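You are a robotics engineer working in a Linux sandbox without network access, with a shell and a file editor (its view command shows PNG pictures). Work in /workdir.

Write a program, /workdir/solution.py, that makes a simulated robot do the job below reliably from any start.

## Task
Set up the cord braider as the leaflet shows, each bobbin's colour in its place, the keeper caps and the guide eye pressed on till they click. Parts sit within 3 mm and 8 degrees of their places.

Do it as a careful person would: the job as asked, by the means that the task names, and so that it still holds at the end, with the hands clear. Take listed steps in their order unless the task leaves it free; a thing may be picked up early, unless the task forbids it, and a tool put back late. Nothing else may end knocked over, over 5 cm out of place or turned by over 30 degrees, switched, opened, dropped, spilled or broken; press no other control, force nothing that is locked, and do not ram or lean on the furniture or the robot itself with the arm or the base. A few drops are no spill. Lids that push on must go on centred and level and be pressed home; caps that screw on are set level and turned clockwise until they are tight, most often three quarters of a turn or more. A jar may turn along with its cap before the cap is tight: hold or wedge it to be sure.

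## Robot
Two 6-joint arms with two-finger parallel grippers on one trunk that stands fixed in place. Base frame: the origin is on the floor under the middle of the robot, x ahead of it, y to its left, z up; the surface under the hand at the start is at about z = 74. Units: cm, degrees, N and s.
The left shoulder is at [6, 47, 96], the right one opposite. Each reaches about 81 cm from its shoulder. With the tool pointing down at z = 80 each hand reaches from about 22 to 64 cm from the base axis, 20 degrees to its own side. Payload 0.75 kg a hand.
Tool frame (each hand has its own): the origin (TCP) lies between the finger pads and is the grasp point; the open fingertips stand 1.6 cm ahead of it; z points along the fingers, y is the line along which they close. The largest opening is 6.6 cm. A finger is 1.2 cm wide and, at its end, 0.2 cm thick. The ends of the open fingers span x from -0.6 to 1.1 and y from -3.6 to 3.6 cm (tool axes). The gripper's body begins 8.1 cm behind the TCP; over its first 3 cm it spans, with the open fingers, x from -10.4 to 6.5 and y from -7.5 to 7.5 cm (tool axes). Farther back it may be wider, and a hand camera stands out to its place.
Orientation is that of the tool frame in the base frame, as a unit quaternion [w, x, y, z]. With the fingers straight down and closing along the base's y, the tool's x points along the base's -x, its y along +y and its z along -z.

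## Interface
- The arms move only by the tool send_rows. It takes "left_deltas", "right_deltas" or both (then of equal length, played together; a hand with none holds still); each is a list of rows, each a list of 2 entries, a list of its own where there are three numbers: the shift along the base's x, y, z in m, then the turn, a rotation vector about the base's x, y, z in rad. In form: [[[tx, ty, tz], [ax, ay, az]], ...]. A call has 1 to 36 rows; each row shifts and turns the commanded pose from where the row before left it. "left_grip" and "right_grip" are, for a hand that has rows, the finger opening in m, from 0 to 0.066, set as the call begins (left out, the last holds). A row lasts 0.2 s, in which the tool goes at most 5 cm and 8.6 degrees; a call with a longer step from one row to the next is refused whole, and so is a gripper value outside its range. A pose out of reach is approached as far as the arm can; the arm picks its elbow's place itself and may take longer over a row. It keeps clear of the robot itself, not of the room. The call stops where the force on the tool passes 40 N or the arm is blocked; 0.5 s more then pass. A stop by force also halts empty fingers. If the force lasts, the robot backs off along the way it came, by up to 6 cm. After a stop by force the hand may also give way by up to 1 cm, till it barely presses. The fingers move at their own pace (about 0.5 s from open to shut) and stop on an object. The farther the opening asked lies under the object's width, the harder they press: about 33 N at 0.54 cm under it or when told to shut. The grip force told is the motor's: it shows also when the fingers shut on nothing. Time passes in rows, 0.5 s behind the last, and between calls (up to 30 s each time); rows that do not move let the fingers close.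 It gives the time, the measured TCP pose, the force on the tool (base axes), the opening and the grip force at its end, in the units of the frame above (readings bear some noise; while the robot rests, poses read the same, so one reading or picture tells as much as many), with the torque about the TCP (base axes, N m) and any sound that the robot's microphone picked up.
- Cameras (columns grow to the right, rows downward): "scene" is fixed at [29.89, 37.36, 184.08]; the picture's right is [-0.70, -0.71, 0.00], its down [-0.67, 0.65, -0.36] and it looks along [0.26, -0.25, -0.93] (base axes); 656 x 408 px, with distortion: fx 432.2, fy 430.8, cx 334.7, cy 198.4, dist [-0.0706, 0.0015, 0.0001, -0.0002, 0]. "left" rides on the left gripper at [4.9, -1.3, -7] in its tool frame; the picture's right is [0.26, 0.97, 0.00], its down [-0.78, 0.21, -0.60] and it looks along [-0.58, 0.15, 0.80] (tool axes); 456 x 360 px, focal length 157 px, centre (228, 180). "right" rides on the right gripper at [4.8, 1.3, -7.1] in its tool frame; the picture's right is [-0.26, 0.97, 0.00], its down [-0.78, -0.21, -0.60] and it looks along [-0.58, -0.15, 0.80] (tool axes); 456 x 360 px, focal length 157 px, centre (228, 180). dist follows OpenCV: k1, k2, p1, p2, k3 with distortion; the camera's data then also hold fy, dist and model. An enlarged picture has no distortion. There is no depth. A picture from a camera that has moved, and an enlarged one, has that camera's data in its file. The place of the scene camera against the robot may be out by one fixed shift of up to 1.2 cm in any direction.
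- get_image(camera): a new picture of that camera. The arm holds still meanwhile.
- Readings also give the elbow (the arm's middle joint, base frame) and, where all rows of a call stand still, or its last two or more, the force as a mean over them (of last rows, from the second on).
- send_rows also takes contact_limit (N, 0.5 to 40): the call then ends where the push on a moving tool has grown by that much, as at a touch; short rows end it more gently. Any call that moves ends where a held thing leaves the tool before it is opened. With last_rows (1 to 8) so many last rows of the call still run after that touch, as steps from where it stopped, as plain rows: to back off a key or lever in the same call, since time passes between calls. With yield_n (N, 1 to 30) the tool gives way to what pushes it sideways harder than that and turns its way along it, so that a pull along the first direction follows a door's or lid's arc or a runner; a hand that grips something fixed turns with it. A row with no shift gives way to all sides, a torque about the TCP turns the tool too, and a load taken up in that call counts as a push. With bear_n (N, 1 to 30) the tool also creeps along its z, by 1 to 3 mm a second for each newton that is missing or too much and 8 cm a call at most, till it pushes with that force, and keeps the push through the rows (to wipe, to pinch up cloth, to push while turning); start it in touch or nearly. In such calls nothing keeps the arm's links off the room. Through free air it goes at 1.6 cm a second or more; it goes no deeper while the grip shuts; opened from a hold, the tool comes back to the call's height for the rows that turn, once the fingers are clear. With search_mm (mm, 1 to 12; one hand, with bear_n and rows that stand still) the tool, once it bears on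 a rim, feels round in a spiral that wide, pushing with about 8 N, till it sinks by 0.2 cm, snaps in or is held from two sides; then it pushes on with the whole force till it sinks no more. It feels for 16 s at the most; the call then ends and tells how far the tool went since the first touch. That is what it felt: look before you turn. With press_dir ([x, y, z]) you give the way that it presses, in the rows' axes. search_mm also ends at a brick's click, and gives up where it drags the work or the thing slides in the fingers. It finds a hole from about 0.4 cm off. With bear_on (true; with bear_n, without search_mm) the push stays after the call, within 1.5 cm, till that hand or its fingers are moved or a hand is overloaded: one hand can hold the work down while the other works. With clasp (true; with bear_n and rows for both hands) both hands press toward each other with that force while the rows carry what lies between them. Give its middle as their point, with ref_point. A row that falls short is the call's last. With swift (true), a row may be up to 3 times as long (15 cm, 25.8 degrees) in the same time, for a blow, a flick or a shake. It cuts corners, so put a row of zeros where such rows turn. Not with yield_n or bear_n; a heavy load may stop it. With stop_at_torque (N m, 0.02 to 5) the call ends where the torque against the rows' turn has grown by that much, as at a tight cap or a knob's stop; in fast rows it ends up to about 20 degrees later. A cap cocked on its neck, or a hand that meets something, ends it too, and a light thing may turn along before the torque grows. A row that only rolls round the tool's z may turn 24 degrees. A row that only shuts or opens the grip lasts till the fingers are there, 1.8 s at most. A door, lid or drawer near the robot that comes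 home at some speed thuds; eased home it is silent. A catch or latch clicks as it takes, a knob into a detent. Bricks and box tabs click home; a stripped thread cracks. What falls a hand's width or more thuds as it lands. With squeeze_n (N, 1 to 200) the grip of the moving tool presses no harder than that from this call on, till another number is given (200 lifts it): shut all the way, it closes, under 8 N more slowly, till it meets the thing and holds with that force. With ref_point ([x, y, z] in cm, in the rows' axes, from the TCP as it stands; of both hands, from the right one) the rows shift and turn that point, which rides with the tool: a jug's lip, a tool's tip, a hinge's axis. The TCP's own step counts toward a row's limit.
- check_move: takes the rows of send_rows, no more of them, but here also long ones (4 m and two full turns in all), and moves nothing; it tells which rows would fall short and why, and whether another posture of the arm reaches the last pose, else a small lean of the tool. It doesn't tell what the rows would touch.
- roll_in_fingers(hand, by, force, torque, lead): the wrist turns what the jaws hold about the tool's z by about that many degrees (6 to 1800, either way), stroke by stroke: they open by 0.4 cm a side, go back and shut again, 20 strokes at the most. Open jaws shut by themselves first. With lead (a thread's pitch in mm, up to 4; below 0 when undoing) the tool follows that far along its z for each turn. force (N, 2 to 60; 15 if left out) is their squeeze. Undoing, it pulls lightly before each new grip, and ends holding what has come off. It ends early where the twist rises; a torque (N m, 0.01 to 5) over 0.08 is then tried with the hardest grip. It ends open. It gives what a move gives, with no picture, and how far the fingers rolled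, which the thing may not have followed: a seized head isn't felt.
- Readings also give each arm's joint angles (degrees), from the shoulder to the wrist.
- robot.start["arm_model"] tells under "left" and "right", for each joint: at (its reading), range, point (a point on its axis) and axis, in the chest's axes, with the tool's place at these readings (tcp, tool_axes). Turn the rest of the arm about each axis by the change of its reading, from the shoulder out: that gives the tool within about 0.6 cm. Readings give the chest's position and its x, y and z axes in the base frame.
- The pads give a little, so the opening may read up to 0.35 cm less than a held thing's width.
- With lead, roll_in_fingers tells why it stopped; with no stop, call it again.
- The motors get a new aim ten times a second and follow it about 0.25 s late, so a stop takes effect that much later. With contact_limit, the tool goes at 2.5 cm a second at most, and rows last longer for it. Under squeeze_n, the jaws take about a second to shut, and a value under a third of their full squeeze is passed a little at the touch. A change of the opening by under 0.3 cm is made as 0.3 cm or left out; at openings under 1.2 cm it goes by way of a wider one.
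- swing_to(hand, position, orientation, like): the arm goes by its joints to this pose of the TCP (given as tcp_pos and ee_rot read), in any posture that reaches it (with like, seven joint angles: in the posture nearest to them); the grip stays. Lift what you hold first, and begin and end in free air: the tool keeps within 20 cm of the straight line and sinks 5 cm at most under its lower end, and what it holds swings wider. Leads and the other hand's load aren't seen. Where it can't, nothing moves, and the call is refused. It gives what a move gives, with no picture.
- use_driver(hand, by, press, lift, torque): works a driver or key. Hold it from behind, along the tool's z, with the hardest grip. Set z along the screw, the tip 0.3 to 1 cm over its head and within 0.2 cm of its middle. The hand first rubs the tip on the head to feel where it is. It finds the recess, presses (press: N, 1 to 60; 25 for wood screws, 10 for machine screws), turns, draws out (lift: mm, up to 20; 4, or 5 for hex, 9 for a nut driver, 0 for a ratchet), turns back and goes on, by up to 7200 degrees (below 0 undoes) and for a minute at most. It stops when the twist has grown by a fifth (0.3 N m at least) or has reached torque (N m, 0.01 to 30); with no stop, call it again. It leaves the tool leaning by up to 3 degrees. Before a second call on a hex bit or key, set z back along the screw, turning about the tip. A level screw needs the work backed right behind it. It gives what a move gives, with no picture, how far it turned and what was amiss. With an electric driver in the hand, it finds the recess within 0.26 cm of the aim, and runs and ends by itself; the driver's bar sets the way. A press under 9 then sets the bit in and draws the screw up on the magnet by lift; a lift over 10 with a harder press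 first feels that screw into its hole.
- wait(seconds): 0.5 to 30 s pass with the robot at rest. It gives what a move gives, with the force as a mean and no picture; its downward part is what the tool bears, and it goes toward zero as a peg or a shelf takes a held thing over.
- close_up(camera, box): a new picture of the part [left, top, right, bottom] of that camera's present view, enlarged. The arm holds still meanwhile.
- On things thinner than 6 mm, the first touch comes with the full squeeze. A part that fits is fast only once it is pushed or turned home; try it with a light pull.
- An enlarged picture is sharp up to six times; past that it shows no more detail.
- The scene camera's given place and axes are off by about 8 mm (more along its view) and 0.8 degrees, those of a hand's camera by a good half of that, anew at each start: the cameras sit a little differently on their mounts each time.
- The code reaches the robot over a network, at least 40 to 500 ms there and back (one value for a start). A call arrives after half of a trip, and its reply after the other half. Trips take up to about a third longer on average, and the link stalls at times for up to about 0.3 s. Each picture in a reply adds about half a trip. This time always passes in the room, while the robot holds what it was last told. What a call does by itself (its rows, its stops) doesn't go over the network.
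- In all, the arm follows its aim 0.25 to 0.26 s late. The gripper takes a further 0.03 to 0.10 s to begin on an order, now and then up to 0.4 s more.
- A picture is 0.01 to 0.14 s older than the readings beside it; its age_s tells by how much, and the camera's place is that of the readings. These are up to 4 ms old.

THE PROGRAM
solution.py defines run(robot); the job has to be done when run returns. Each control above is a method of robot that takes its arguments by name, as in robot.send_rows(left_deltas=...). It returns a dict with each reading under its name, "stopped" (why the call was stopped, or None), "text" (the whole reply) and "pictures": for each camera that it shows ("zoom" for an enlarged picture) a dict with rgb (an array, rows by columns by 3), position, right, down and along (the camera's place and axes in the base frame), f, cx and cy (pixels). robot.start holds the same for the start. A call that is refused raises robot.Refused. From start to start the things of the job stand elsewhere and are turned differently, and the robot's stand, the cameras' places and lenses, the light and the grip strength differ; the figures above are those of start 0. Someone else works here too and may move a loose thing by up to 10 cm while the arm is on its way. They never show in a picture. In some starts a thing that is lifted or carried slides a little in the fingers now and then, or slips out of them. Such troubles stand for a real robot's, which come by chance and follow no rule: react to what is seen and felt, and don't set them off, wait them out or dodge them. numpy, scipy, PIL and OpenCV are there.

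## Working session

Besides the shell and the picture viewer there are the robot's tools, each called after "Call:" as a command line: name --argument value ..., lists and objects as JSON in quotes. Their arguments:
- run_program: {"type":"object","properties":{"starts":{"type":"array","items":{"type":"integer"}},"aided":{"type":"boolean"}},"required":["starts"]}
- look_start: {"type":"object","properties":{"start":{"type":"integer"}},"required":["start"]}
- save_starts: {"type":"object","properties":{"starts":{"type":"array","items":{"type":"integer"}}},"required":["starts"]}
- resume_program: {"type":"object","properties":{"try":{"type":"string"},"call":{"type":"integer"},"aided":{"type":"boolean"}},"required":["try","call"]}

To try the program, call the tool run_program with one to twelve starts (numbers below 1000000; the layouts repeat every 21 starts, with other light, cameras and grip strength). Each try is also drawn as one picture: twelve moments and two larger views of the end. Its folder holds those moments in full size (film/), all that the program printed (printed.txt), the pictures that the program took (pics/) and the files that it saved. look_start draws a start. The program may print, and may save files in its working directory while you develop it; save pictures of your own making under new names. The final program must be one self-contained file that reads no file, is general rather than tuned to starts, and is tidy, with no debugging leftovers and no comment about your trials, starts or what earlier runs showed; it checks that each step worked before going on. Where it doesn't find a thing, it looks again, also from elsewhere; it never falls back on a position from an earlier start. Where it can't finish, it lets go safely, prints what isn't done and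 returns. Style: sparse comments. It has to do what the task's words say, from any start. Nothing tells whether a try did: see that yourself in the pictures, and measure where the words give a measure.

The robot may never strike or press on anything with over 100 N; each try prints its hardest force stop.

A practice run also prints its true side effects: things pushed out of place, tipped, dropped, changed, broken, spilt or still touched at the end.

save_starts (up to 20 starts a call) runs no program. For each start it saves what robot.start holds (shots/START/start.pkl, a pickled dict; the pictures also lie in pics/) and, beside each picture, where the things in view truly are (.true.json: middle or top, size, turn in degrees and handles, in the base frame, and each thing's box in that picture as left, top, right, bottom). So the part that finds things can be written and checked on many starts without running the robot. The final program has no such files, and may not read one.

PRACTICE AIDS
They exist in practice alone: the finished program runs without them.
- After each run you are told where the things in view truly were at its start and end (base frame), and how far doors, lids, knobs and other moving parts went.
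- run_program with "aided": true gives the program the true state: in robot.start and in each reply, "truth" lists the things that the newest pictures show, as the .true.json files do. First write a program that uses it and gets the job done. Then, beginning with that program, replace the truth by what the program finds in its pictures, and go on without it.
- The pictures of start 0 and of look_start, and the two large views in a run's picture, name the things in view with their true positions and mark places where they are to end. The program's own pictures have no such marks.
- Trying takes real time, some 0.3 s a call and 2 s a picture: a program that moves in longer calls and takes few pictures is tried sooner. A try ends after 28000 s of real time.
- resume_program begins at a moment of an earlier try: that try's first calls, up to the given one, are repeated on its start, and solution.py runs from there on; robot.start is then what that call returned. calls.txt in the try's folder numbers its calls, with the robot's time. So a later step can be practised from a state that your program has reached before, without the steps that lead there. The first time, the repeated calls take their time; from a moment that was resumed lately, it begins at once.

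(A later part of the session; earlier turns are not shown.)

Call:
run_program --starts '[231,232,233,234,235,236,237,238,239,240]'

```text
start 231: the program ran to its end; ended at 1923 s after 809 calls; force stops 0; side effects: none; picture: runs/038_start231/film.png
truly, at the start (base frame, cm): bobbin carrier middle [35.1, 13.9, 78.7], turned -79.0 degrees; red cord bobbin middle [49.1, -26.9, 76.6], turned 27.0 degrees; bobbin carrier middle [36.2, 28.6, 75.2], turned 150.0 degrees; gold cord bobbin middle [53.5, -36.1, 76.6], turned 138.0 degrees; bobbin carrier middle [63.7, 27.2, 78.7], turned 129.0 degrees; red cord bobbin middle [35.4, -31.9, 76.6], turned 72.0 degrees; bobbin carrier middle [56.3, 30.8, 78.7], turned -125.0 degrees; blue cord bobbin middle [54.9, -8.4, 76.6], turned -37.0 degrees; guide arch middle [65.6, 48.3, 81.4], turned -105.0 degrees; hand crank middle [65.7, -17.1, 78.5], turned -92.0 degrees; keeper cap middle [38.9, -17.5, 74.7], turned -159.0 degrees; keeper cap middle [59.0, -26.9, 74.7], turned 148.0 degrees; keeper cap middle [45.0, -16.9, 74.7], turned -137.0 degrees; keeper cap middle [34.6, -15.3, 74.7], turned -28.0 degrees; ceramic guide eye middle [52.4, -17.6, 74.9], turned 32.0 degrees; carrier holder middle [38.6, 42.1, 75.1], turned -78.0 degrees
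truly, at the end (base frame, cm): bobbin carrier middle [49.5, 12.6, 81.8], turned -79.0 degrees; red cord bobbin middle [49.5, 21.4, 82.8], turned 68.0 degrees; gold cord bobbin middle [49.5, 12.6, 82.8], turned -93.0 degrees; bobbin carrier middle [49.5, 21.4, 81.8], turned 90.0 degrees; red cord bobbin middle [58.3, 12.6, 82.8], turned 93.0 degrees; blue cord bobbin middle [58.3, 21.4, 82.8], turned -28.0 degrees; guide arch middle [53.9, 17.0, 85.5], turned 90.0 degrees; hand crank middle [51.5, 0.6, 80.4], turned 180.0 degrees; keeper cap middle [58.3, 12.6, 86.2], turned -58.0 degrees; keeper cap middle [49.5, 12.6, 86.2], turned 168.0 degrees; keeper cap middle [49.5, 21.4, 86.2], turned -67.0 degrees; keeper cap middle [58.3, 21.4, 86.2], turned 10.0 degrees; ceramic guide eye middle [53.9, 17.0, 92.4], turned 41.0 degrees; carrier holder middle [38.6, 42.1, 75.1], turned -78.0 degrees
Setback: the crank is not where it was.
The braider is set up.

start 232: the program ran to its end; ended at 1514 s after 675 calls; force stops 0; side effects: none; picture: runs/038_start232/film.png
truly, at the start (base frame, cm): bobbin carrier middle [28.1, 22.7, 78.7], turned 159.0 degrees; red cord bobbin middle [38.1, -11.1, 76.6], turned 151.0 degrees; bobbin carrier middle [43.0, 7.2, 78.7], turned -18.0 degrees; gold cord bobbin middle [35.2, 2.7, 76.6], turned -8.0 degrees; bobbin carrier middle [55.3, 23.0, 78.7], turned 68.0 degrees; red cord bobbin middle [45.9, -20.2, 76.6], turned 108.0 degrees; bobbin carrier middle [37.8, 35.1, 78.7], turned 128.0 degrees; blue cord bobbin middle [44.5, -38.2, 76.6], turned -21.0 degrees; guide arch middle [66.6, 32.0, 81.4], turned -74.0 degrees; hand crank middle [58.4, -26.8, 78.5], turned -69.0 degrees; keeper cap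 middle [58.9, -47.8, 74.7], turned 47.0 degrees; keeper cap middle [28.5, -25.5, 74.7], turned 55.0 degrees; keeper cap middle [39.2, -31.9, 74.7], turned -165.0 degrees; keeper cap middle [66.0, -23.2, 74.7], turned -91.0 degrees; ceramic guide eye middle [64.5, -10.0, 74.9], turned -73.0 degrees; carrier holder middle [50.2, 34.0, 75.1], turned -90.0 degrees
truly, at the end (base frame, cm): bobbin carrier middle [49.5, 11.4, 81.8], turned -140.0 degrees; red cord bobbin middle [49.5, 11.4, 82.8], turned -180.0 degrees; bobbin carrier middle [58.3, 11.4, 81.8], turned -48.0 degrees; gold cord bobbin middle [49.6, 2.6, 82.8], turned -28.0 degrees; bobbin carrier middle [58.3, 2.6, 81.8], turned 81.0 degrees; red cord bobbin middle [58.4, 2.6, 82.8], turned 28.0 degrees; bobbin carrier middle [49.5, 2.6, 81.8], turned 143.0 degrees; blue cord bobbin middle [58.2, 11.4, 82.8], turned 34.0 degrees; guide arch middle [53.9, 7.0, 85.5], turned -90.0 degrees; hand crank middle [51.5, -9.4, 80.4], turned -180.0 degrees; keeper cap middle [58.3, 2.6, 86.2], turned 177.0 degrees; keeper cap middle [58.3, 11.4, 86.2], turned 169.0 degrees; keeper cap middle [49.5, 11.4, 86.2], turned -110.0 degrees; keeper cap middle [49.5, 2.6, 86.2], turned -122.0 degrees; ceramic guide eye middle [53.9, 7.0, 92.4], turned 110.0 degrees
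Setback: the keeper cap is not where it was.
The braider is set up.

start 233: the program ran to its end; ended at 2135 s after 789 calls; force stops 0; side effects: none; picture: runs/038_start233/film.png
truly, at the start (base frame, cm): bobbin carrier middle [38.6, 13.4, 78.7], turned -134.0 degrees; red cord bobbin middle [31.3, -27.7, 76.6], turned 133.0 degrees; bobbin carrier middle [63.2, 0.2, 78.7], turned 110.0 degrees; gold cord bobbin middle [38.4, -38.0, 76.6], turned -170.0 degrees; bobbin carrier middle [34.7, -6.4, 78.7], turned 122.0 degrees; red cord bobbin middle [41.6, -27.3, 76.6], turned -151.0 degrees; bobbin carrier middle [38.4, 36.7, 78.7], turned -58.0 degrees; blue cord bobbin middle [37.8, -49.0, 76.6], turned 159.0 degrees; guide arch middle [61.6, 27.2, 81.4], turned -108.0 degrees; hand crank middle [56.9, -35.2, 78.5], turned -94.0 degrees; keeper cap middle [66.1, -18.5, 74.7], turned -92.0 degrees; keeper cap middle [50.2, -56.1, 74.7], turned 38.0 degrees; keeper cap middle [47.8, -37.8, 74.7], turned -84.0 degrees; keeper cap middle [61.7, -23.4, 74.7], turned -67.0 degrees; ceramic guide eye middle [62.9, -10.1, 74.9], turned -155.0 degrees; carrier holder middle [45.2, 24.0, 75.1], turned -90.0 degrees
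truly, at the end (base frame, cm): bobbin carrier middle [53.3, 1.4, 81.8], turned -89.0 degrees; red cord bobbin middle [44.5, 1.5, 82.8], turned 89.0 degrees; bobbin carrier middle [53.3, -7.4, 81.8], turned 83.0 degrees; gold cord bobbin middle [44.4, -7.4, 82.8], turned -101.0 degrees; bobbin carrier middle [44.5, -7.4, 81.8], turned 138.0 degrees; red cord bobbin middle [53.4, -7.4, 82.8], turned 171.0 degrees; bobbin carrier middle [44.5, 1.4, 81.8], turned -112.0 degrees; blue cord bobbin middle [53.2, 1.3, 82.8], turned 128.0 degrees; guide arch middle [48.9, -3.0, 85.5], turned 90.0 degrees; hand crank middle [46.5, -19.4, 80.4], turned 180.0 degrees; keeper cap middle [53.3, 1.4, 86.2], turned -63.0 degrees; keeper cap middle [44.5, 1.4, 86.2], turned 74.0 degrees; keeper cap middle [44.5, -7.4, 86.2], turned -66.0 degrees; keeper cap middle [53.3, -7.4, 86.2], turned -68.0 degrees; ceramic guide eye middle [48.9, -3.0, 92.4], turned -134.0 degrees
Setback: the guide arch is not where it was.
Setback: the guide arch is not to be found.
Setback: something holds the right hand back.
The braider is set up.

start 234: the program ran to its end; ended at 878 s after 379 calls; force stops 0; side effects: none; picture: runs/038_start234/film.png
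truly, at the start (base frame, cm): bobbin carrier middle [64.2, 16.6, 78.7], turned -153.0 degrees; red cord bobbin middle [22.1, -24.9, 76.6], turned 52.0 degrees; bobbin carrier middle [29.2, 40.8, 78.7], turned 100.0 degrees; gold cord bobbin middle [67.9, -38.6, 76.6], turned -144.0 degrees; bobbin carrier middle [68.6, 25.4, 78.7], turned -52.0 degrees; red cord bobbin middle [39.7, -46.5, 76.6], turned -3.0 degrees; bobbin carrier middle [46.2, 18.3, 78.7], turned -89.0 degrees; blue cord bobbin middle [27.4, -14.3, 76.6], turned 130.0 degrees; guide arch middle [58.5, 31.8, 81.4], turned -92.0 degrees; hand crank middle [55.2, -35.2, 78.5], turned -97.0 degrees; keeper cap middle [61.6, 2.0, 74.7], turned 94.0 degrees; keeper cap middle [45.6, -20.3, 74.7], turned 22.0 degrees; keeper cap middle [44.1, -25.4, 74.7], turned -4.0 degrees; keeper cap middle [65.0, -10.9, 74.7], turned 46.0 degrees; ceramic guide eye middle [32.2, -1.9, 74.9], turned -27.0 degrees; crank holder middle [55.3, -34.1, 75.8], turned -97.0 degrees
truly, at the end (base frame, cm): bobbin carrier middle [67.7, 11.8, 75.2], turned -152.0 degrees; red cord bobbin middle [22.1, -24.9, 76.6], turned 52.0 degrees; bobbin carrier middle [53.3, -2.4, 81.8], turned 133.0 degrees; gold cord bobbin middle [67.9, -38.6, 76.6], turned -144.0 degrees; bobbin carrier middle [44.5, 6.4, 81.8], turned -32.0 degrees; red cord bobbin middle [39.7, -46.5, 76.6], turned -3.0 degrees; bobbin carrier middle [53.3, 6.4, 81.8], turned -68.0 degrees; blue cord bobbin middle [27.4, -14.3, 76.6], turned 130.0 degrees; guide arch middle [58.4, 31.8, 81.5], turned -92.0 degrees; hand crank middle [55.2, -35.2, 78.5], turned -97.0 degrees; keeper cap middle [64.1, 14.1, 74.7], turned 52.0 degrees; keeper cap middle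 [45.6, -20.3, 74.7], turned 22.0 degrees; keeper cap middle [44.1, -25.4, 74.7], turned -4.0 degrees; keeper cap middle [65.0, -10.9, 74.7], turned 46.0 degrees; ceramic guide eye middle [32.2, -1.9, 74.9], turned -27.0 degrees
Setback: something holds the left hand back.
Setback: the keeper cap is not where it was.
Setback: something holds the left hand back.
Setback: something holds the left hand back.
Setback: the keeper cap is not where it was.
Setback: no hand can bring the carrier to its place.
Setback: no hand can bring the carrier to its place.
Setback: no hand can bring the carrier to its place.
Setback: no hand can bring the carrier to its place.
Setback: no hand can bring the carrier to its place.
Setback: no hand can bring the carrier to its place.
Stopped: no hand can bring the carrier to its place. Not done: carrier, blue bobbin, red bobbin, red bobbin, gold bobbin, keeper cap, keeper cap, keeper cap, keeper cap, guide arch, guide eye, crank.

start 235: the program ran to its end; ended at 1439 s after 531 calls; force stops 0; side effects: none; picture: runs/038_start235/film.png
truly, at the start (base frame, cm): bobbin carrier middle [36.5, 42.0, 78.7], turned 105.0 degrees; red cord bobbin middle [63.7, -42.1, 76.6], turned 27.0 degrees; bobbin carrier middle [67.1, 35.4, 78.7], turned 65.0 degrees; gold cord bobbin middle [63.9, -24.7, 76.6], turned -148.0 degrees; bobbin carrier middle [24.8, 7.6, 78.7], turned -138.0 degrees; red cord bobbin middle [72.7, -28.1, 76.6], turned -33.0 degrees; bobbin carrier middle [32.1, 4.3, 78.7], turned -129.0 degrees; blue cord bobbin middle [33.5, -14.6, 76.6], turned 167.0 degrees; guide arch middle [56.9, 27.8, 81.4], turned -93.0 degrees; hand crank middle [52.6, -31.1, 78.5], turned -100.0 degrees; keeper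 cap middle [41.8, -37.9, 74.7], turned -87.0 degrees; keeper cap middle [38.6, -25.0, 74.7], turned -1.0 degrees; keeper cap middle [39.0, -20.6, 74.7], turned 136.0 degrees; keeper cap middle [41.6, -48.6, 74.7], turned 92.0 degrees; ceramic guide eye middle [43.5, -11.0, 75.9], turned 150.0 degrees; carrier holder middle [45.2, 29.0, 75.1], turned -90.0 degrees
truly, at the end (base frame, cm): bobbin carrier middle [44.5, 6.4, 81.8], turned 38.0 degrees; red cord bobbin middle [53.3, -2.3, 82.8], turned 25.0 degrees; bobbin carrier middle [53.3, 6.4, 81.8], turned 65.0 degrees; gold cord bobbin middle [44.5, -2.3, 82.8], turned -152.0 degrees; bobbin carrier middle [53.3, -2.4, 81.8], turned 143.0 degrees; red cord bobbin middle [44.5, 6.5, 82.8], turned 8.0 degrees; bobbin carrier middle [44.5, -2.4, 81.8], turned -149.0 degrees; blue cord bobbin middle [53.3, 6.5, 82.8], turned -154.0 degrees; guide arch middle [48.9, 2.0, 85.5], turned -90.0 degrees; hand crank middle [46.5, -14.4, 80.4], turned -180.0 degrees; keeper cap middle [44.5, 6.4, 86.2], turned -107.0 degrees; keeper cap middle [53.3, -2.4, 86.2], turned -52.0 degrees; keeper cap middle [53.3, 6.4, 86.2], turned -105.0 degrees; keeper cap middle [44.5, -2.4, 86.2], turned 76.0 degrees; ceramic guide eye middle [48.9, 2.0, 92.4], turned 124.0 degrees
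The braider is set up.

start 236: the program ran to its end; ended at 1372 s after 638 calls; force stops 0; side effects: none; picture: runs/038_start236/film.png
truly, at the start (base frame, cm): bobbin carrier middle [35.7, 11.7, 78.7], turned -39.0 degrees; red cord bobbin middle [39.1, -17.0, 76.6], turned 92.0 degrees; bobbin carrier middle [62.2, 17.9, 78.7], turned 103.0 degrees; gold cord bobbin middle [44.3, -23.9, 76.6], turned -87.0 degrees; bobbin carrier middle [30.8, 26.3, 78.7], turned 167.0 degrees; red cord bobbin middle [31.2, -8.1, 76.6], turned -151.0 degrees; bobbin carrier middle [27.7, 38.2, 78.7], turned -111.0 degrees; blue cord bobbin middle [64.3, 5.4, 76.6], turned -118.0 degrees; guide arch middle [62.1, 37.1, 81.4], turned -93.0 degrees; hand crank middle [63.4, -8.6, 78.5], turned -99.0 degrees; keeper cap middle [28.8, 0.3, 74.7], turned -166.0 degrees; keeper cap middle [38.4, -25.9, 74.7], turned 15.0 degrees; keeper cap middle [47.7, -40.0, 74.7], turned -73.0 degrees; keeper cap middle [56.9, -20.4, 74.7], turned 2.0 degrees; ceramic guide eye middle [62.7, -22.2, 74.9], turned -20.0 degrees; carrier holder middle [45.2, 39.0, 75.1], turned -90.0 degrees
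truly, at the end (base frame, cm): bobbin carrier middle [44.5, 7.6, 81.8], turned -69.0 degrees; red cord bobbin middle [44.5, 16.3, 82.8], turned 150.0 degrees; bobbin carrier middle [53.3, 7.6, 81.8], turned 84.0 degrees; gold cord bobbin middle [44.4, 7.6, 82.8], turned -117.0 degrees; bobbin carrier middle [44.5, 16.4, 81.8], turned 176.0 degrees; red cord bobbin middle [53.3, 7.6, 82.8], turned -115.0 degrees; bobbin carrier middle [53.3, 16.4, 81.8], turned 169.0 degrees; blue cord bobbin middle [53.3, 16.4, 82.8], turned -158.0 degrees; guide arch middle [48.9, 12.0, 85.5], turned -90.0 degrees; hand crank middle [46.5, -4.4, 80.4], turned -180.0 degrees; keeper cap middle [53.3, 16.4, 86.2], turned -177.0 degrees; keeper cap middle [53.3, 7.6, 86.2], turned 102.0 degrees; keeper cap middle [44.5, 16.4, 86.2], turned -14.0 degrees; keeper cap middle [44.5, 7.6, 86.2], turned 11.0 degrees; ceramic guide eye middle [48.9, 12.0, 92.4], turned -1.0 degrees; carrier holder middle [45.2, 39.0, 75.1], turned -90.0 degrees
The braider is set up.

start 237: the program ran to its end; ended at 1326 s after 619 calls; force stops 0; side effects: none; picture: runs/038_start237/film.png
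truly, at the start (base frame, cm): bobbin carrier middle [34.1, 26.8, 78.7], turned -5.0 degrees; red cord bobbin middle [33.7, -14.4, 76.6], turned -76.0 degrees; bobbin carrier middle [37.0, 8.2, 78.7], turned -141.0 degrees; gold cord bobbin middle [50.4, -21.1, 76.6], turned 65.0 degrees; bobbin carrier middle [30.8, 13.6, 78.7], turned 7.0 degrees; red cord bobbin middle [41.3, -14.6, 76.6], turned 171.0 degrees; bobbin carrier middle [45.0, 50.3, 78.7], turned 128.0 degrees; blue cord bobbin middle [63.6, -13.1, 76.6], turned -141.0 degrees; guide arch middle [62.2, 38.0, 81.4], turned -67.0 degrees; hand crank middle [62.8, -29.5, 78.5], turned -105.0 degrees; keeper cap middle [34.7, -6.7, 74.7], turned 106.0 degrees; keeper cap middle [24.8, -22.4, 74.7], turned -1.0 degrees; keeper cap middle [49.4, -28.2, 74.7], turned -10.0 degrees; keeper cap middle [51.5, -44.6, 74.7], turned 137.0 degrees; ceramic guide eye middle [59.1, -4.2, 74.9], turned 43.0 degrees; carrier holder middle [45.2, 34.0, 75.1], turned -90.0 degrees
truly, at the end (base frame, cm): bobbin carrier middle [44.5, 2.6, 81.8], turned -40.0 degrees; red cord bobbin middle [44.5, 11.3, 82.8], turned -38.0 degrees; bobbin carrier middle [53.3, 2.6, 81.8], turned 171.0 degrees; gold cord bobbin middle [44.5, 2.6, 82.8], turned 64.0 degrees; bobbin carrier middle [53.3, 11.4, 81.8], turned 61.0 degrees; red cord bobbin middle [53.3, 2.7, 82.8], turned 110.0 degrees; bobbin carrier middle [44.5, 11.4, 81.8], turned 109.0 degrees; blue cord bobbin middle [53.2, 11.4, 82.8], turned -82.0 degrees; guide arch middle [48.9, 7.0, 85.5], turned -90.0 degrees; hand crank middle [46.5, -9.4, 80.4], turned 180.0 degrees; keeper cap middle [53.3, 11.4, 86.2], turned 106.0 degrees; keeper cap middle [44.5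, 11.4, 86.2], turned 29.0 degrees; keeper cap middle [53.3, 2.6, 86.2], turned -41.0 degrees; keeper cap middle [44.5, 2.6, 86.2], turned -137.0 degrees; ceramic guide eye middle [48.9, 7.0, 92.4], turned 162.0 degrees
The braider is set up.

start 238: the program ran to its end; ended at 1548 s after 664 calls; force stops 0; side effects: none; picture: runs/038_start238/film.png
truly, at the start (base frame, cm): bobbin carrier middle [29.5, 21.4, 78.7], turned 146.0 degrees; red cord bobbin middle [65.7, 2.7, 76.6], turned 10.0 degrees; bobbin carrier middle [33.1, 38.3, 78.7], turned 170.0 degrees; gold cord bobbin middle [32.3, 5.3, 76.6], turned 80.0 degrees; bobbin carrier middle [50.3, 27.0, 78.7], turned 151.0 degrees; red cord bobbin middle [65.8, -31.4, 76.6], turned 126.0 degrees; bobbin carrier middle [63.2, 23.8, 78.7], turned -141.0 degrees; blue cord bobbin middle [48.4, -35.2, 76.6], turned 7.0 degrees; guide arch middle [58.2, 41.8, 81.4], turned -91.0 degrees; hand crank middle [54.8, -22.5, 78.5], turned -87.0 degrees; keeper cap middle [61.5, -9.3, 74.7], turned 106.0 degrees; keeper cap middle [45.8, -22.5, 74.7], turned 1.0 degrees; keeper cap middle [36.7, -20.1, 74.7], turned 71.0 degrees; keeper cap middle [32.9, -5.0, 74.7], turned 17.0 degrees; ceramic guide eye middle [62.1, 8.8, 74.9], turned -9.0 degrees; crank holder middle [54.7, -21.4, 75.8], turned -87.0 degrees
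truly, at the end (base frame, cm): bobbin carrier middle [44.5, 7.6, 81.8], turned 120.0 degrees; red cord bobbin middle [44.4, 16.4, 82.8], turned -39.0 degrees; gold cord bobbin middle [44.5, 7.6, 82.8], turned 90.0 degrees; bobbin carrier middle [44.4, 16.4, 81.8], turned 167.0 degrees; red cord bobbin middle [53.3, 7.6, 82.8], turned 87.0 degrees; bobbin carrier middle [53.3, 7.6, 81.8], turned 179.0 degrees; blue cord bobbin middle [53.2, 16.5, 82.8], turned -82.0 degrees; guide arch middle [48.9, 12.0, 85.5], turned -90.0 degrees; hand crank middle [46.5, -4.4, 80.4], turned -180.0 degrees; keeper cap middle [44.5, 7.6, 86.2], turned 107.0 degrees; keeper cap middle [44.4, 16.4, 86.2], turned 20.0 degrees; keeper cap middle [53.3, 7.6, 86.2], turned 71.0 degrees; keeper cap middle [53.3, 16.4, 86.2], turned 87.0 degrees; ceramic guide eye middle [48.9, 12.0, 92.4], turned -112.0 degrees; carrier holder middle [45.2, 39.0, 75.1], turned -90.0 degrees
The braider is set up.

start 239: the program ran to its end; ended at 1230 s after 555 calls; force stops 0; side effects: none; picture: runs/038_start239/film.png
truly, at the start (base frame, cm): bobbin carrier middle [53.0, 43.7, 78.7], turned 91.0 degrees; red cord bobbin middle [70.5, -31.3, 76.6], turned 120.0 degrees; bobbin carrier middle [27.6, 10.1, 78.7], turned -152.0 degrees; gold cord bobbin middle [31.2, -14.6, 76.6], turned -51.0 degrees; bobbin carrier middle [35.0, 7.4, 78.7], turned -66.0 degrees; red cord bobbin middle [42.4, -23.4, 76.6], turned -86.0 degrees; bobbin carrier middle [47.3, 15.8, 78.7], turned -112.0 degrees; blue cord bobbin middle [28.2, -7.5, 76.6], turned -157.0 degrees; guide arch middle [60.2, 27.5, 81.4], turned -112.0 degrees; hand crank middle [54.3, -31.9, 78.5], turned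 -106.0 degrees; keeper cap middle [67.4, -37.5, 74.7], turned -157.0 degrees; keeper cap middle [67.0, -22.7, 74.7], turned -8.0 degrees; keeper cap middle [66.4, -12.6, 74.7], turned -127.0 degrees; keeper cap middle [34.1, -22.2, 74.7], turned -172.0 degrees; ceramic guide eye middle [36.0, -25.8, 74.9], turned 157.0 degrees; carrier holder middle [45.2, 29.0, 75.1], turned -90.0 degrees
truly, at the end (base frame, cm): red cord bobbin middle [44.4, 6.4, 82.8], turned 129.0 degrees; bobbin carrier middle [44.5, -2.4, 81.8], turned 170.0 degrees; gold cord bobbin middle [44.4, -2.4, 82.8], turned -71.0 degrees; bobbin carrier middle [53.3, -2.4, 81.8], turned -127.0 degrees; red cord bobbin middle [53.3, -2.4, 82.8], turned -137.0 degrees; bobbin carrier middle [44.5, 6.4, 81.8], turned -23.0 degrees; blue cord bobbin middle [53.4, 6.3, 82.8], turned -97.0 degrees; guide arch middle [48.9, 2.0, 85.5], turned 90.0 degrees; hand crank middle [46.5, -14.3, 80.4], turned 180.0 degrees; keeper cap middle [44.5, 6.4, 86.2], turned -148.0 degrees; keeper cap middle [53.3, -2.4, 86.2], turned -10.0 degrees; keeper cap middle [53.3, 6.4, 86.2], turned -128.0 degrees; keeper cap middle [44.5, -2.4, 86.2], turned 137.0 degrees; ceramic guide eye middle [48.9, 2.0, 92.4], turned 87.0 degrees
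The braider is set up.

start 240: the program ran to its end; ended at 1964 s after 723 calls; force stops 0; side effects: none; picture: runs/038_start240/film.png
truly, at the start (base frame, cm): bobbin carrier middle [25.9, 46.0, 78.7], turned 70.0 degrees; red cord bobbin middle [40.4, -39.5, 76.6], turned -92.0 degrees; bobbin carrier middle [26.8, 21.1, 78.7], turned -159.0 degrees; gold cord bobbin middle [60.5, 14.4, 76.6], turned -48.0 degrees; bobbin carrier middle [47.5, 50.3, 75.2], turned -11.0 degrees; red cord bobbin middle [31.8, 5.5, 76.6], turned 97.0 degrees; bobbin carrier middle [34.4, 15.9, 78.7], turned -49.0 degrees; blue cord bobbin middle [33.4, -8.3, 76.6], turned 13.0 degrees; guide arch middle [58.5, 36.1, 81.4], turned -104.0 degrees; hand crank middle [58.1, -20.0, 78.5], turned -103.0 degrees; keeper cap middle [38.5, -34.0, 74.7], turned 117.0 degrees; keeper cap middle [61.0, -32.7, 74.7], turned -121.0 degrees; keeper cap middle [30.6, -17.1, 74.7], turned 32.0 degrees; keeper cap middle [47.6, -36.0, 74.7], turned -108.0 degrees; ceramic guide eye middle [52.4, -2.6, 75.9], turned 62.0 degrees; carrier holder middle [43.5, 37.6, 75.1], turned -94.0 degrees
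truly, at the end (base frame, cm): bobbin carrier middle [53.3, 16.4, 81.8], turned 53.0 degrees; red cord bobbin middle [53.2, 7.7, 82.8], turned 33.0 degrees; bobbin carrier middle [44.5, 16.4, 81.8], turned -97.0 degrees; gold cord bobbin middle [44.5, 7.5, 82.8], turned -128.0 degrees; red cord bobbin middle [44.4, 16.4, 82.8], turned -162.0 degrees; bobbin carrier middle [44.5, 7.6, 81.8], turned -68.0 degrees; blue cord bobbin middle [53.3, 16.3, 82.8], turned 50.0 degrees; guide arch middle [48.9, 12.0, 85.5], turned 90.0 degrees; hand crank middle [58.1, -20.0, 78.5], turned -103.0 degrees; keeper cap middle [53.3, 7.6, 86.2], turned -143.0 degrees; keeper cap middle [44.5, 7.6, 86.2], turned -110.0 degrees; keeper cap middle [53.3, 16.4, 86.2], turned 94.0 degrees; keeper cap middle [44.5, 16.4, 86.2], turned -59.0 degrees; ceramic guide eye middle [53.0, -0.1, 76.2], turned -175.0 degrees; carrier holder middle [43.5, 37.6, 75.1], turned -94.0 degrees
Setback: the guide eye is not where it was.
Setback: the fingers did not close on the guide eye.
Setback: the guide eye is not where it was.
Setback: no hand can bring the guide eye to its place.
Setback: no hand can bring the guide eye to its place.
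Setback: no hand can bring the guide eye to its place.
Stopped: no hand can bring the guide eye to its place. Not done: guide eye, crank.
```

```bash
cd /workdir; grep -v "creep\|press" runs/038_start234/notes.txt | cut -c1-170 | awk '/^cost/{c++} c>=3' | awk '/^    go/{g++; if(g>2 && g%4) next} !/^    go/{g=0} {print}' | head -150
```

```text
cost 28.2
left keeper cap [63.03  8.12 73.98] -> [32.    9.02 74.  ] lean 32 t 334.2
 sight #19 1.00 189 own 1.00 [ 0.06 -0.05  0.11  0.47  0.2   0.04]
    go [ 0.14 -0.26  0.36 -0.44 -0.64  0.15]
    go [-0.27  0.28 -0.4   0.58  0.64 -0.21]
    go [ 0.06  0.06 -0.11  0.   -0.03 -0.11]
 sight #20 0.97 188 own 1.00 [ 0.01  0.01 -0.   -0.31 -0.01  0.  ]
    go [ 0.07  0.08 -1.81 -0.31 -0.03 -0.11]
    go [-0.23  0.24 -0.74  0.4   0.76 -0.29]
 sight #21 0.98 187 own 1.00 [-0.01  0.03  0.02  0.12  0.11  0.03]
    go [ 0.    0.25 -0.83  0.38  0.59  0.3 ]
    go [-0.24  0.11 -0.57  0.28  0.17 -0.23]
    go [-0.45  0.09 -0.44  0.86  0.77 -0.56]
    go [-0.25 -0.12 -0.55 -0.27  0.07  0.13]
    go [-0.42  0.05 -0.43  0.65  0.78 -0.66]
    go [-0.26 -0.08 -0.55  0.1   0.36 -0.08]
TROUBLE something holds the left hand back t 398.3
  moved? carrier [64.36 16.62 73.97] 0.9999999999999998 0.9999999999999997 0.13490957021713257
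LOOK 3 missing [] tipped [('carrier', array([65.5 , 15.97, 75.95]), np.float64(-0.17))] t 410.9
LOOK 4 missing [] tipped [('carrier', array([65.67, 15.66, 75.96]), np.float64(-0.16))] t 426.9
CK 204
cost 34.2
left keeper cap [63.03  8.12 73.98] -> [32.    9.02 74.  ] lean 32 t 437.9
 sight #22 0.99 188 own 1.00 [ 0.04 -0.07  0.1   0.17 -0.06  0.01]
    go [-0.04  0.03 -0.02  0.1   0.02  0.15]
 sight #23 0.99 187 own 1.00 [ 0.02  0.01  0.01 -0.12  0.31  0.01]
    go [-0.    0.04 -1.7  -0.01  0.33  0.16]
    go [-0.14  0.08 -0.37  0.07  0.28 -0.04]
    go [ 0.03 -0.04 -0.01 -0.27 -0.08  0.15]
 sight #24 0.99 187 own 1.00 [ 0.02  0.03  0.01 -0.1  -0.02  0.03]
    go [ 0.05 -0.   -0.8  -0.37 -0.09  0.18]
    go [-0.2   0.02 -0.68  0.32  0.57 -0.13]
    go [-0.41  0.05 -0.51  0.59  0.77 -0.36]
    go [-0.35  0.   -0.56  0.31  1.02 -0.06]
    go [-0.26  0.23 -0.64  0.39  0.68 -0.21]
    go [-0.24  0.12 -0.57  0.67 -0.06 -1.03]
TROUBLE something holds the left hand back t 492.8
CK 235
cost 35.4
left keeper cap [63.03  8.12 73.98] -> [26.   -5.98 74.  ] lean 32 t 505.6
 sight #25 0.95 191 own 1.00 [ 0.1  -0.08 -0.02 -0.1  -0.27 -0.03]
    go [-0.   -0.19  0.01  0.02 -0.35 -0.46]
 sight #26 0.94 150 own 1.00 [-0.03  0.02  0.03 -0.16  1.06 -0.1 ]
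    go [ 0.01 -0.17 -1.65 -0.14  0.71 -0.56]
    go [-0.06  0.17 -0.5   0.22  0.64  0.15]
    go [ 0.07 -0.01  0.09 -0.15 -0.11  0.16]
 sight #27 0.00 0 own 0.00 [0. 0. 0. 0. 0. 0.]
LOOK 5 missing ['keeper cap'] tipped [('carrier', array([65.67, 15.66, 75.96]), np.float64(-0.16))] t 533.9
TROUBLE the keeper cap is not where it was t 533.9
LOOK 6 missing [] tipped [('carrier', array([65.67, 15.66, 75.96]), np.float64(-0.16))] t 550.2
CK 269
rake left carrier 9.430178932271547 7 80
 sight #28 0.88 353 own 0.53 [ 0.43  0.1   0.28 -0.02 -0.11 -0.05]
    go [-0.05  0.01 -0.03  0.09  0.11 -0.26]
 sight #29 0.86 349 own 0.61 [-0.03  0.07 -0.01  0.04 -0.04 -0.05]
    go [-0.08  0.03 -0.   -0.07 -0.07  0.01]
 sight #30 0.84 365 own 0.66 [-0.   -0.01 -0.04  0.25  0.03 -0.03]
    go [ 0.12  0.01  0.03  0.18 -0.13  0.02]
 at grasp [-0.12 -0.01 -0.03 -0.18  0.13 -0.02]
 gap 0.69 0.8
 held #31 0.85 298 [ 0.01  0.04 -0.03 -0.39 -0.07  0.25] gap 0.69
 sight #32 0.95 128 own 1.00 [ 0.16 -0.05 -0.07  0.41 -0.19  0.16]
 shove [63.19  8.07 73.92] [1.05 6.94 0.  ]
 held #33 0.79 298 [ 0.01 -0.02  0.01  0.21  0.11 -0.12] gap 0.68
   enter [ 0.08  0.08 -0.27] rot 0.5 aim [-0.52  0.   -1.44] F [-2.73  3.08  2.29] gap 0.68
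   pushed [ 0.2   2.34 -0.21] rot 0.4 aim [0.36 0.41 0.7 ] F [ 9.51 -8.15 -3.49] gap 0.68
 sight #34 0.97 195 own 1.00 [-0.08  0.24  0.09 -0.41 -0.23 -0.14]
 shove [63.37 10.09 74.01] [0.87 4.92 0.  ]
 held #35 0.82 298 [ 0.   -0.02 -0.    0.21  0.11 -0.13] gap 0.68
   enter [ 0.03 -0.   -0.32] rot 0.2 aim [-0.36  0.21 -1.39] F [-1.01  1.57  1.08] gap 0.68
   pushed [ 0.46  2.33 -0.11] rot 0.2 aim [0.14 0.4  0.58] F [ 7.41 -6.58 -3.78] gap 0.68
 sight #36 0.96 197 own 1.00 [ 0.25  0.29  0.09 -0.35 -0.14  0.05]
 shove [63.94 12.15 74.1 ] [0.3  2.86 0.  ]
 held #37 0.77 298 [ 0.    0.   -0.   -0.01  0.02  0.03] gap 0.68
   enter [ 0.13 -0.18 -0.1 ] rot 0.8 aim [-0.2   0.23 -1.1 ] F [-1.62  0.67  0.73] gap 0.68
   pushed [ 0.21  2.41 -0.32] rot 0.2 aim [0.22 0.37 0.81] F [ 9.48 -5.77 -3.77] gap 0.68
 sight #38 0.97 181 own 1.00 [ 0.22  0.11 -0.07  0.48  0.31  0.08]
 shove [64.34 14.05 74.03] [-0.1   0.96  0.  ]
 base 0.94 420 [-0.04 -0.02  0.01 -0.08 -0.17 -0.03]
 held #39 0.76 298 [-0.    0.   -0.01 -0.07 -0.25  0.06] gap 0.68
   enter [ 0.1  -0.09  1.27] rot 0.6 aim [-0.09  0.53 -1.91] F [-1.82  1.46  5.2 ] gap 0.68
   enter [ 0.03 -0.03  0.51] rot 0.2 aim [-0.14  0.45 -1.45] F [-2.74  2.7   1.03] gap 0.68
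   home [ 0.09 -0.06 -0.02] rot 0.3 aim [-0.22  0.5  -2.02] F [-2.77  3.4   6.61] gap 0.68
   relaxed [ 0.08 -0.07 -0.02] rot 0.3 aim [-0.2   0.49 -1.32] F [ 1.63 -1.65  5.16] gap 0.68
 base 0.95 383 [ 0.01  0.02 -0.01 -0.02 -0.07 -0.02]
 sight #40 0.80 305 own 0.99 [ 0.02 -0.08 -0.08 -0.03  0.29 -0.04]
CK 334
cost 18.9
left carrier [68.59 25.48 73.98] -> [44.69  6.26 77.  ] lean 24 t 705.0
 sight #41 0.88 358 own 0.79 [ 0.19 -0.14  0.17 -0.01 -0.05 -0.02]
    go [-0.12  0.02 -0.09  0.15  0.39 -0.47]
 sight #42 0.83 350 own 0.83 [-0.02  0.03  0.01  0.01  0.12 -0.03]
    go [ 0.04  0.16 -0.17  0.1  -0.02  0.34]
 sight #43 0.84 348 own 0.83 [ 0.06 -0.03 -0.03 -0.35 -0.56 -0.02]
    go [ 0.04  0.03  0.44 -0.07  0.05 -0.06]
    go [ 0.07  0.11 -0.2  -0.06 -0.41  0.31]
    go [ 0.1  -0.05  0.03 -0.17 -0.14 -0.03]
 at grasp [-0.1   0.05 -0.03  0.17  0.14  0.03]
 gap 0.69 0.8
 held #44 0.78 289 [ 0.19 -0.03 -0.1   0.29  1.32 -0.16] gap 0.69
 base 0.94 872 [-0.    0.04  0.    0.11 -0.11 -0.05]
 held #45 0.76 291 [ 0.02  0.02 -0.01 -0.2   0.34  0.1 ] gap 0.68
   enter [0.03 0.03 0.6 ] rot 0.2 aim [ 0.    0.4  -1.18] F [ 0.11 -0.66  0.85] gap 0.68
   home [ 0.1  -0.02 -0.02] rot 0.3 aim [-0.09  0.47 -1.65] F [-2.53  2.72  6.88] gap 0.68
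   relaxed [ 0.1  -0.01 -0.03] rot 0.2 aim [-0.08  0.44 -0.94] F [-0.69  0.16  3.19] gap 0.68
 base 0.94 871 [ 0.01  0.    0.01  0.02 -0.03  0.05]
 sight #46 0.76 307 own 0.98 [ 0.04 -0.03 -0.03 -0.05  0.22  0.01]
CK 363
TROUBLE no hand can bring the carrier to its place t 780.5
CK 367
TROUBLE no hand can bring the carrier to its place t 804.0
CK 370
TROUBLE no hand can bring the carrier to its place t 822.3
CK 373
TROUBLE no hand can bring the carrier to its place t 838.8
CK 376
TROUBLE no hand can bring the carrier to its place t 859.1
CK 379
TROUBLE no hand can bring the carrier to its place t 877.9
```

View /workdir/runs/038_start234/film.png

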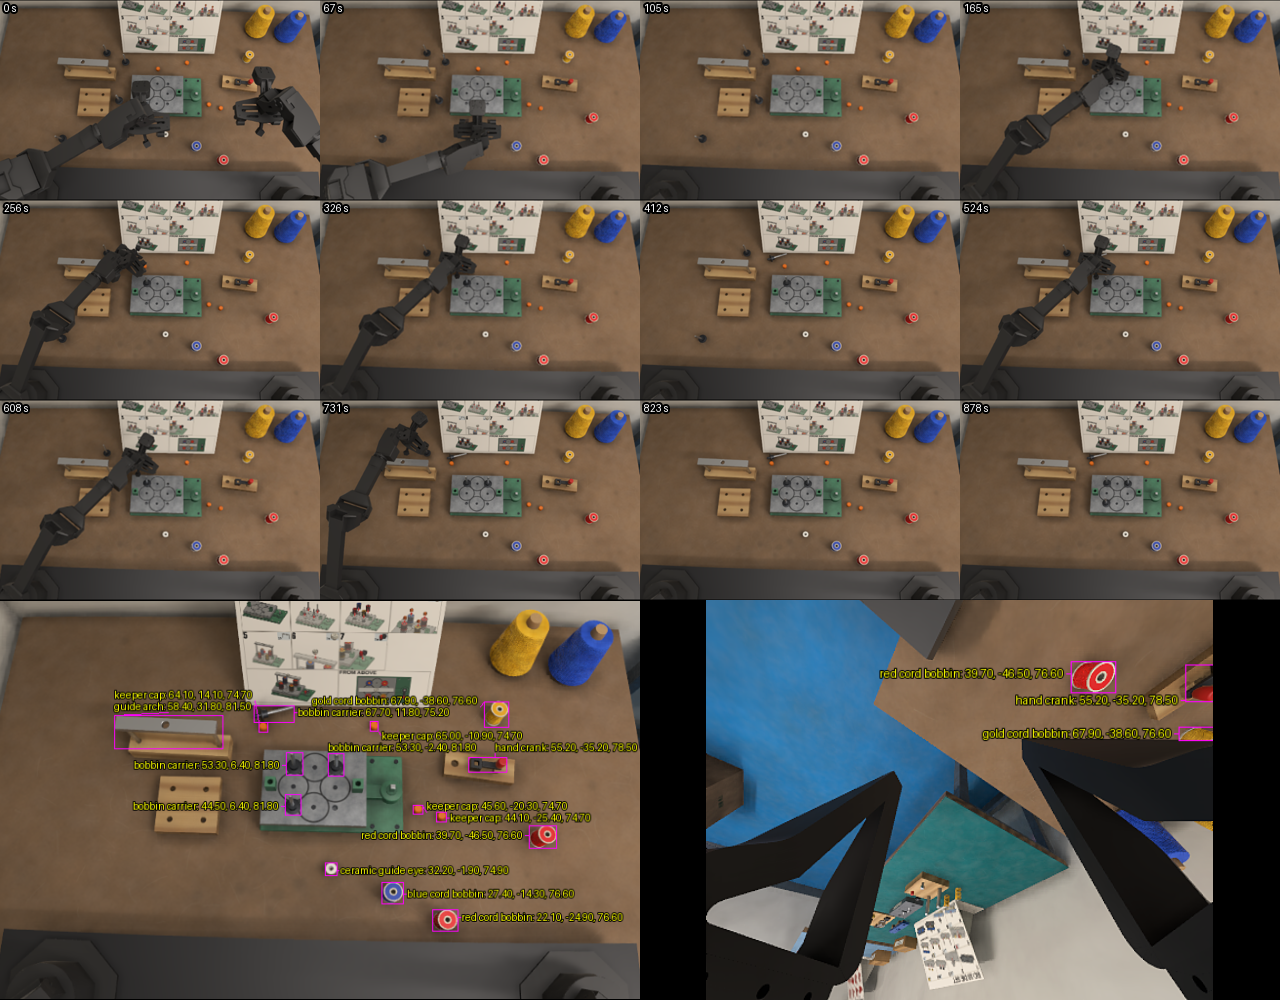

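```bash
cd /workdir && cat ex/t11.py; cat ex/dev.py | head -30; grep -v "creep\|press\|^    go" runs/038_start234/notes.txt | cut -c1-170 | head -62 | tail -54; ls runs/038_start234 | grep ck | tr '\n' ' '
```

```text
exec(open('/workdir/ex/dev.py').read())
def ck(run,i=0):
    fs=sorted(glob.glob('/workdir/runs/%s/ck*.pkl'%run),key=lambda f:int(f.split('ck')[-1][:-4])); return load(fs[i])
def pic(f):
    d=json.load(open(f[:-4]+'.json')); d['rgb']=cv2.imread(f)[...,::-1]; return d
if __name__=='__main__':
  ims=[]
  for run in ('020_start42','020_start60','020_start52'):
    job=ck(run)
    zs=[f for f in sorted(glob.glob('/workdir/runs/%s/pics/*_zoom.png'%run)) if pic(f)['rgb'].shape[1]==456]
    arm=job.arms[0]; d=pic(zs[0]); print(run,arm.x[MOUNT]/SCALE,job.arms[1].x[MOUNT]/SCALE)
    v=View(d,arm.mount()); sh=copy.copy(fingers(6.6)); sh.hulls=[]
    ims.append(draw(v,[(sh,np.eye(4))],1.5))
  job=ck('020_start42',-4); arm=job.arms[0]
  v,Ts=rawview('020_start42',41); T=v.T@inv(arm.mount()); T=raised(T,2.35-3.6); print('lean',angle(T[:3,2],-EZ)/DEG,T[:3,3],heading(T[:3,2])/DEG)
  P=apply(T,hand_points(.5)); print('lowest',P[P[:,2].argmin()],hand_points(.5)[P[:,2].argmin()]); d=job.base.distance(P); print(d.min(),hand_points(.5)[d.argmin()], arm.joints(T)/DEG)
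  grid(ims,2,'m.png')
import glob, pickle, json, sys, time
_src = ''.join(open(f).read() for f in sorted(glob.glob('/workdir/src/*.py')) + ['/workdir/ex/xcommon.py'])
open('/tmp/SRC.py', 'w').write(_src)
exec(compile(_src, '/tmp/SRC.py', 'exec'))
exec(open('/workdir/ex/dev2.py').read())
 base 0.93 1067 [ 0.18 -0.32 -0.02 -0.36 -0.19 -0.59]
CK 34
rake left carrier 10.439352979016652 7 80
 sight #0 0.86 351 own 0.62 [ 0.28  0.01  0.21 -0.53  0.15 -0.06]
 sight #1 0.82 368 own 0.60 [-0.    0.09 -0.01  0.48  0.05 -0.02]
 sight #2 0.83 374 own 0.52 [ 0.04 -0.02  0.01 -0.18 -0.15 -0.02]
 at grasp [-0.05 -0.04  0.06 -0.03  0.07  0.06]
 gap 0.67 0.8
 held #3 0.82 310 [-0.05 -0.01 -0.04  0.05  0.07 -0.02] gap 0.67
 sight #4 0.71 80 own 0.45 [ 0.37 -0.17 -0.13 -1.13  1.08 -0.36]
 shove [62.27  1.88 73.86] [0.84 7.06 0.  ]
 held #5 0.79 307 [-0.01 -0.01  0.09  0.27  0.35 -0.24] gap 0.67
   enter [ 0.12 -0.01 -0.14] rot 0.3 aim [-0.25  0.07 -1.18] F [-7.83  7.44  2.1 ] gap 0.67
   pushed [ 0.24  2.42 -0.06] rot 0.3 aim [0.24 0.32 0.57] F [ 8.19 -7.8  -4.27] gap 0.67
 sight #6 0.94 160 own 1.00 [-0.34  0.44  0.24  1.16  0.04 -0.34]
 shove [62.15  4.11 74.1 ] [0.96 4.83 0.  ]
 held #7 0.80 308 [ 0.01  0.   -0.02  0.02  0.09 -0.01] gap 0.67
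   enter [ 0.2  -0.14 -0.03] rot 0.9 aim [-0.02  0.36 -1.07] F [-1.83  2.04  1.12] gap 0.67
   pushed [ 0.22  2.43 -0.4 ] rot 0.6 aim [0.49 0.31 0.9 ] F [ 6.39 -7.35 -4.84] gap 0.67
 sight #8 0.94 170 own 1.00 [ 0.49  0.02 -0.11 -0.21  0.1   0.06]
 shove [62.99  5.9  73.99] [0.13 3.05 0.  ]
 held #9 0.80 308 [-0.   -0.   -0.    0.01 -0.    0.  ] gap 0.67
   enter [ 0.19 -0.   -0.24] rot 0.3 aim [-0.31 -0.01 -1.13] F [-5.54  5.51  1.57] gap 0.67
   pushed [ 0.21  2.56 -0.07] rot 0.0 aim [0.08 0.23 0.57] F [ 6.97 -6.98 -4.78] gap 0.67
 sight #10 0.97 189 own 1.00 [ 0.09  0.36  0.04  0.01 -1.28  0.19]
 shove [63.15  8.06 74.04] [-0.04  0.89  0.  ]
 base 0.91 753 [ 0.21  0.01  0.15 -0.02 -0.01  0.34]
 held #11 0.82 308 [-0.   -0.   -0.01  0.01 -0.13  0.02] gap 0.67
   enter [ 0.11 -0.    0.68] rot 0.3 aim [-0.56  0.05 -1.28] F [ 1.02 -0.33  1.37] gap 0.67
   home [ 0.12 -0.04 -0.01] rot 0.4 aim [-0.59  0.1  -1.69] F [-1.82  3.3   6.05] gap 0.67
   relaxed [ 0.11 -0.03 -0.  ] rot 0.4 aim [-0.57  0.08 -1.  ] F [-0.17  0.    2.51] gap 0.67
 base 0.91 708 [ 0.06 -0.02  0.05 -0.05 -0.01  0.06]
 sight #12 0.78 304 own 0.99 [ 0.02  0.   -0.03  0.17  0.14 -0.09]
CK 96
cost 24.2
left keeper cap [63.15  8.06 74.04] -> [32.    9.02 74.  ] lean 33 t 232.6
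 sight #13 0.99 190 own 1.00 [-0.09 -0.01  0.04  0.7   0.34  0.07]
 sight #14 0.98 188 own 1.00 [ 0.03  0.04  0.02 -0.14  0.21  0.03]
 sight #15 0.98 187 own 1.00 [ 0.02  0.01  0.01 -0.05 -0.05  0.01]
TROUBLE something holds the left hand back t 276.9
CK 119
cost 26.9
left keeper cap [63.15  8.06 74.04] -> [26.   -5.98 74.  ] lean 33 t 289.4
 sight #16 0.95 190 own 1.00 [ 0.01 -0.03 -0.09 -0.2   0.01 -0.06]
 sight #17 0.89 168 own 1.00 [-0.08  0.05  0.04  0.28  0.96 -0.17]
 sight #18 0.00 0 own 0.00 [0. 0. 0. 0. 0. 0.]
LOOK 1 missing ['keeper cap'] tipped [] t 318.4
TROUBLE the keeper cap is not where it was t 318.4
LOOK 2 missing [] tipped [] t 334.2
CK 154
cost 28.2
left keeper cap [63.03  8.12 73.98] -> [32.    9.02 74.  ] lean 32 t 334.2
 sight #19 1.00 189 own 1.00 [ 0.06 -0.05  0.11  0.47  0.2   0.04]
 sight #20 0.97 188 own 1.00 [ 0.01  0.01 -0.   -0.31 -0.01  0.  ]
ck119.pkl ck154.pkl ck204.pkl ck235.pkl ck269.pkl ck334.pkl ck34.pkl ck363.pkl ck367.pkl ck370.pkl ck373.pkl ck376.pkl ck379.pkl ck96.pkl 
```

```bash
cd /workdir && grep -v "creep\|press" runs/038_start240/notes.txt | cut -c1-200 | awk '/^(left|right) guide eye/{c++} c>=1' | awk '/^    go/{g++; if(g>2 && g%4) next} !/^    go/{g=0} {print}' | head -90; grep -n "^cost\|^rake\|^left\|^right" runs/038_start240/notes.txt | cut -c1-110 | grep -v cost
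```

```text
right guide eye [51.92 -4.07 75.05] -> [26.01 -5.99 74.  ] lean 29 t 1361.3
 sight #96 0.69 269 own 1.00 [ 0.02  0.04  0.41  1.16 -1.31  0.96]
    go [ 0.01 -0.03 -0.21  0.11 -0.17  0.4 ]
 sight #97 0.66 264 own 1.00 [ 0.01  0.01 -0.1  -0.86 -0.67 -1.37]
    go [ 0.05 -0.03  0.2   0.09  0.16 -0.29]
 sight #98 0.62 240 own 1.00 [-0.   -0.05 -0.07 -1.6  -0.89 -2.22]
LOOK 2 missing [] tipped [] t 1402.3
TROUBLE the guide eye is not where it was t 1402.3
CK 579
cost 20.7
right guide eye [51.57 -4.09 75.35] -> [26.01  9.01 74.  ] lean 36 t 1433.0
 sight #99 0.89 108 own 1.00 [-0.18 -0.17 -0.02 -0.01 -3.23  2.53]
    go [ 0.02 -0.21 -0.35 -0.26  0.05 -0.25]
 sight #100 0.78 46 own 1.00 [-0.18 -0.07  0.09  0.53 -0.47 -1.12]
    go [-0.15  0.05  0.04 -0.14  0.08  0.12]
 sight #101 0.70 23 own 1.00 [-0.12 -0.05 -0.06  0.63 -0.36 -1.48]
    go [ 0.05 -0.18 -0.34 -0.13  0.4   0.05]
    go [ 0.13 -0.18 -0.26 -0.41 -0.2  -0.24]
    go [ 0.07 -0.22 -0.28 -0.12  0.26 -0.25]
    go [ 0.02 -0.22 -0.29 -0.14  0.37 -0.32]
    go [ 0.01 -0.2  -0.23 -0.76 -0.14  0.1 ]
 at grasp [-0.01  0.22  0.25  0.26 -0.23  0.2 ]
 gap 0.54 2.36
TROUBLE the fingers did not close on the guide eye t 1491.5
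LOOK 3 missing [] tipped [('guide eye', array([52.62, -2.55, 76.12]), np.float64(-0.03))] t 1502.2
LOOK 4 missing ['guide eye'] tipped [] t 1529.5
LOOK 5 missing ['guide eye'] tipped [] t 1560.2
LOOK 6 missing ['guide eye'] tipped [] t 1575.2
LOOK 7 missing ['guide eye'] tipped [] t 1619.4
LOOK 8 missing [] tipped [('guide eye', array([56.01,  4.45, 79.66]), np.float64(-0.12))] t 1646.7
CK 657
cost 72.8
left guide eye [56.01  4.45 79.66] -> [25.58 -5.26 75.18] lean 21 t 1686.3
 sight #102 0.00 0 own 0.00 [-2. -0.  0.  0.  0.  0.]
LOOK 9 missing ['guide eye'] tipped [] t 1722.9
TROUBLE the guide eye is not where it was t 1722.9
LOOK 10 missing [] tipped [('guide eye', array([52.62, -2.55, 76.12]), np.float64(-0.03))] t 1737.4
LOOK 11 missing ['guide eye'] tipped [] t 1764.7
LOOK 12 missing ['guide eye'] tipped [] t 1795.0
LOOK 13 missing ['guide eye'] tipped [] t 1810.3
LOOK 14 missing ['guide eye'] tipped [] t 1852.6
LOOK 15 missing [] tipped [('guide eye', array([51.38, 10.57, 79.02]), np.float64(0.57))] t 1876.6
CK 717
TROUBLE no hand can bring the guide eye to its place t 1915.4
CK 720
TROUBLE no hand can bring the guide eye to its place t 1936.3
CK 723
TROUBLE no hand can bring the guide eye to its place t 1963.9
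13:left carrier [46.58 44.05 75.76] -> [52.77  6.11 77.  ] lean 44 t 110.8
43:left carrier [26.26 19.51 73.95] -> [43.93 14.87 77.  ] lean 0 t 214.4
65:left carrier [25.15 44.37 73.97] -> [52.73 14.91 77.  ] lean 0 t 293.8
89:left carrier [33.81 14.38 73.96] -> [43.97  6.07 77.  ] lean 0 t 371.9
112:left gold bobbin [59.91 12.9  74.03] -> [43.97  6.07 80.2 ] lean 20 t 448.2
139:right red bobbin [ 40.13 -41.2   74.05] -> [33.5  -2.98 74.  ] lean 1 t 537.5
158:left red bobbin [33.55 -2.95 74.25] -> [52.77  6.11 80.2 ] lean 16 t 619.1
181:left blue bobbin [32.96 -9.9  74.08] -> [52.73 14.91 80.2 ] lean 12 t 680.2
211:left red bobbin [31.28  3.89 74.1 ] -> [43.93 14.87 80.2 ] lean 0 t 765.2
233:right keeper cap [ 47.38 -37.65  74.  ] -> [26.    1.52 74.  ] lean 1 t 830.0
255:left keeper cap [25.92  1.5  74.26] -> [43.93 14.87 85.4 ] lean 0 t 902.2
286:right keeper cap [ 38.19 -35.63  74.  ] -> [26.   -5.98 74.  ] lean 0 t 972.4
304:left keeper cap [25.87 -6.05 74.22] -> [52.77  6.11 85.4 ] lean 16 t 1033.9
337:left keeper cap [ 30.26 -18.69  74.  ] -> [52.73 14.91 85.4 ] lean 33 t 1108.0
375:right keeper cap [ 60.68 -34.27  73.99] -> [43.97  6.07 85.4 ] lean 28 t 1193.0
413:left guide arch [57.51 33.46 74.55] -> [48.35 10.49 78.7 ] lean 8 t 1283.6
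437:right guide eye [51.92 -4.07 75.05] -> [26.01 -5.99 74.  ] lean 29 t 1361.3
447:right guide eye [51.57 -4.09 75.35] -> [26.01  9.01 74.  ] lean 36 t 1433.0
479:left guide eye [56.01  4.45 79.66] -> [25.58 -5.26 75.18] lean 21 t 1686.3
```

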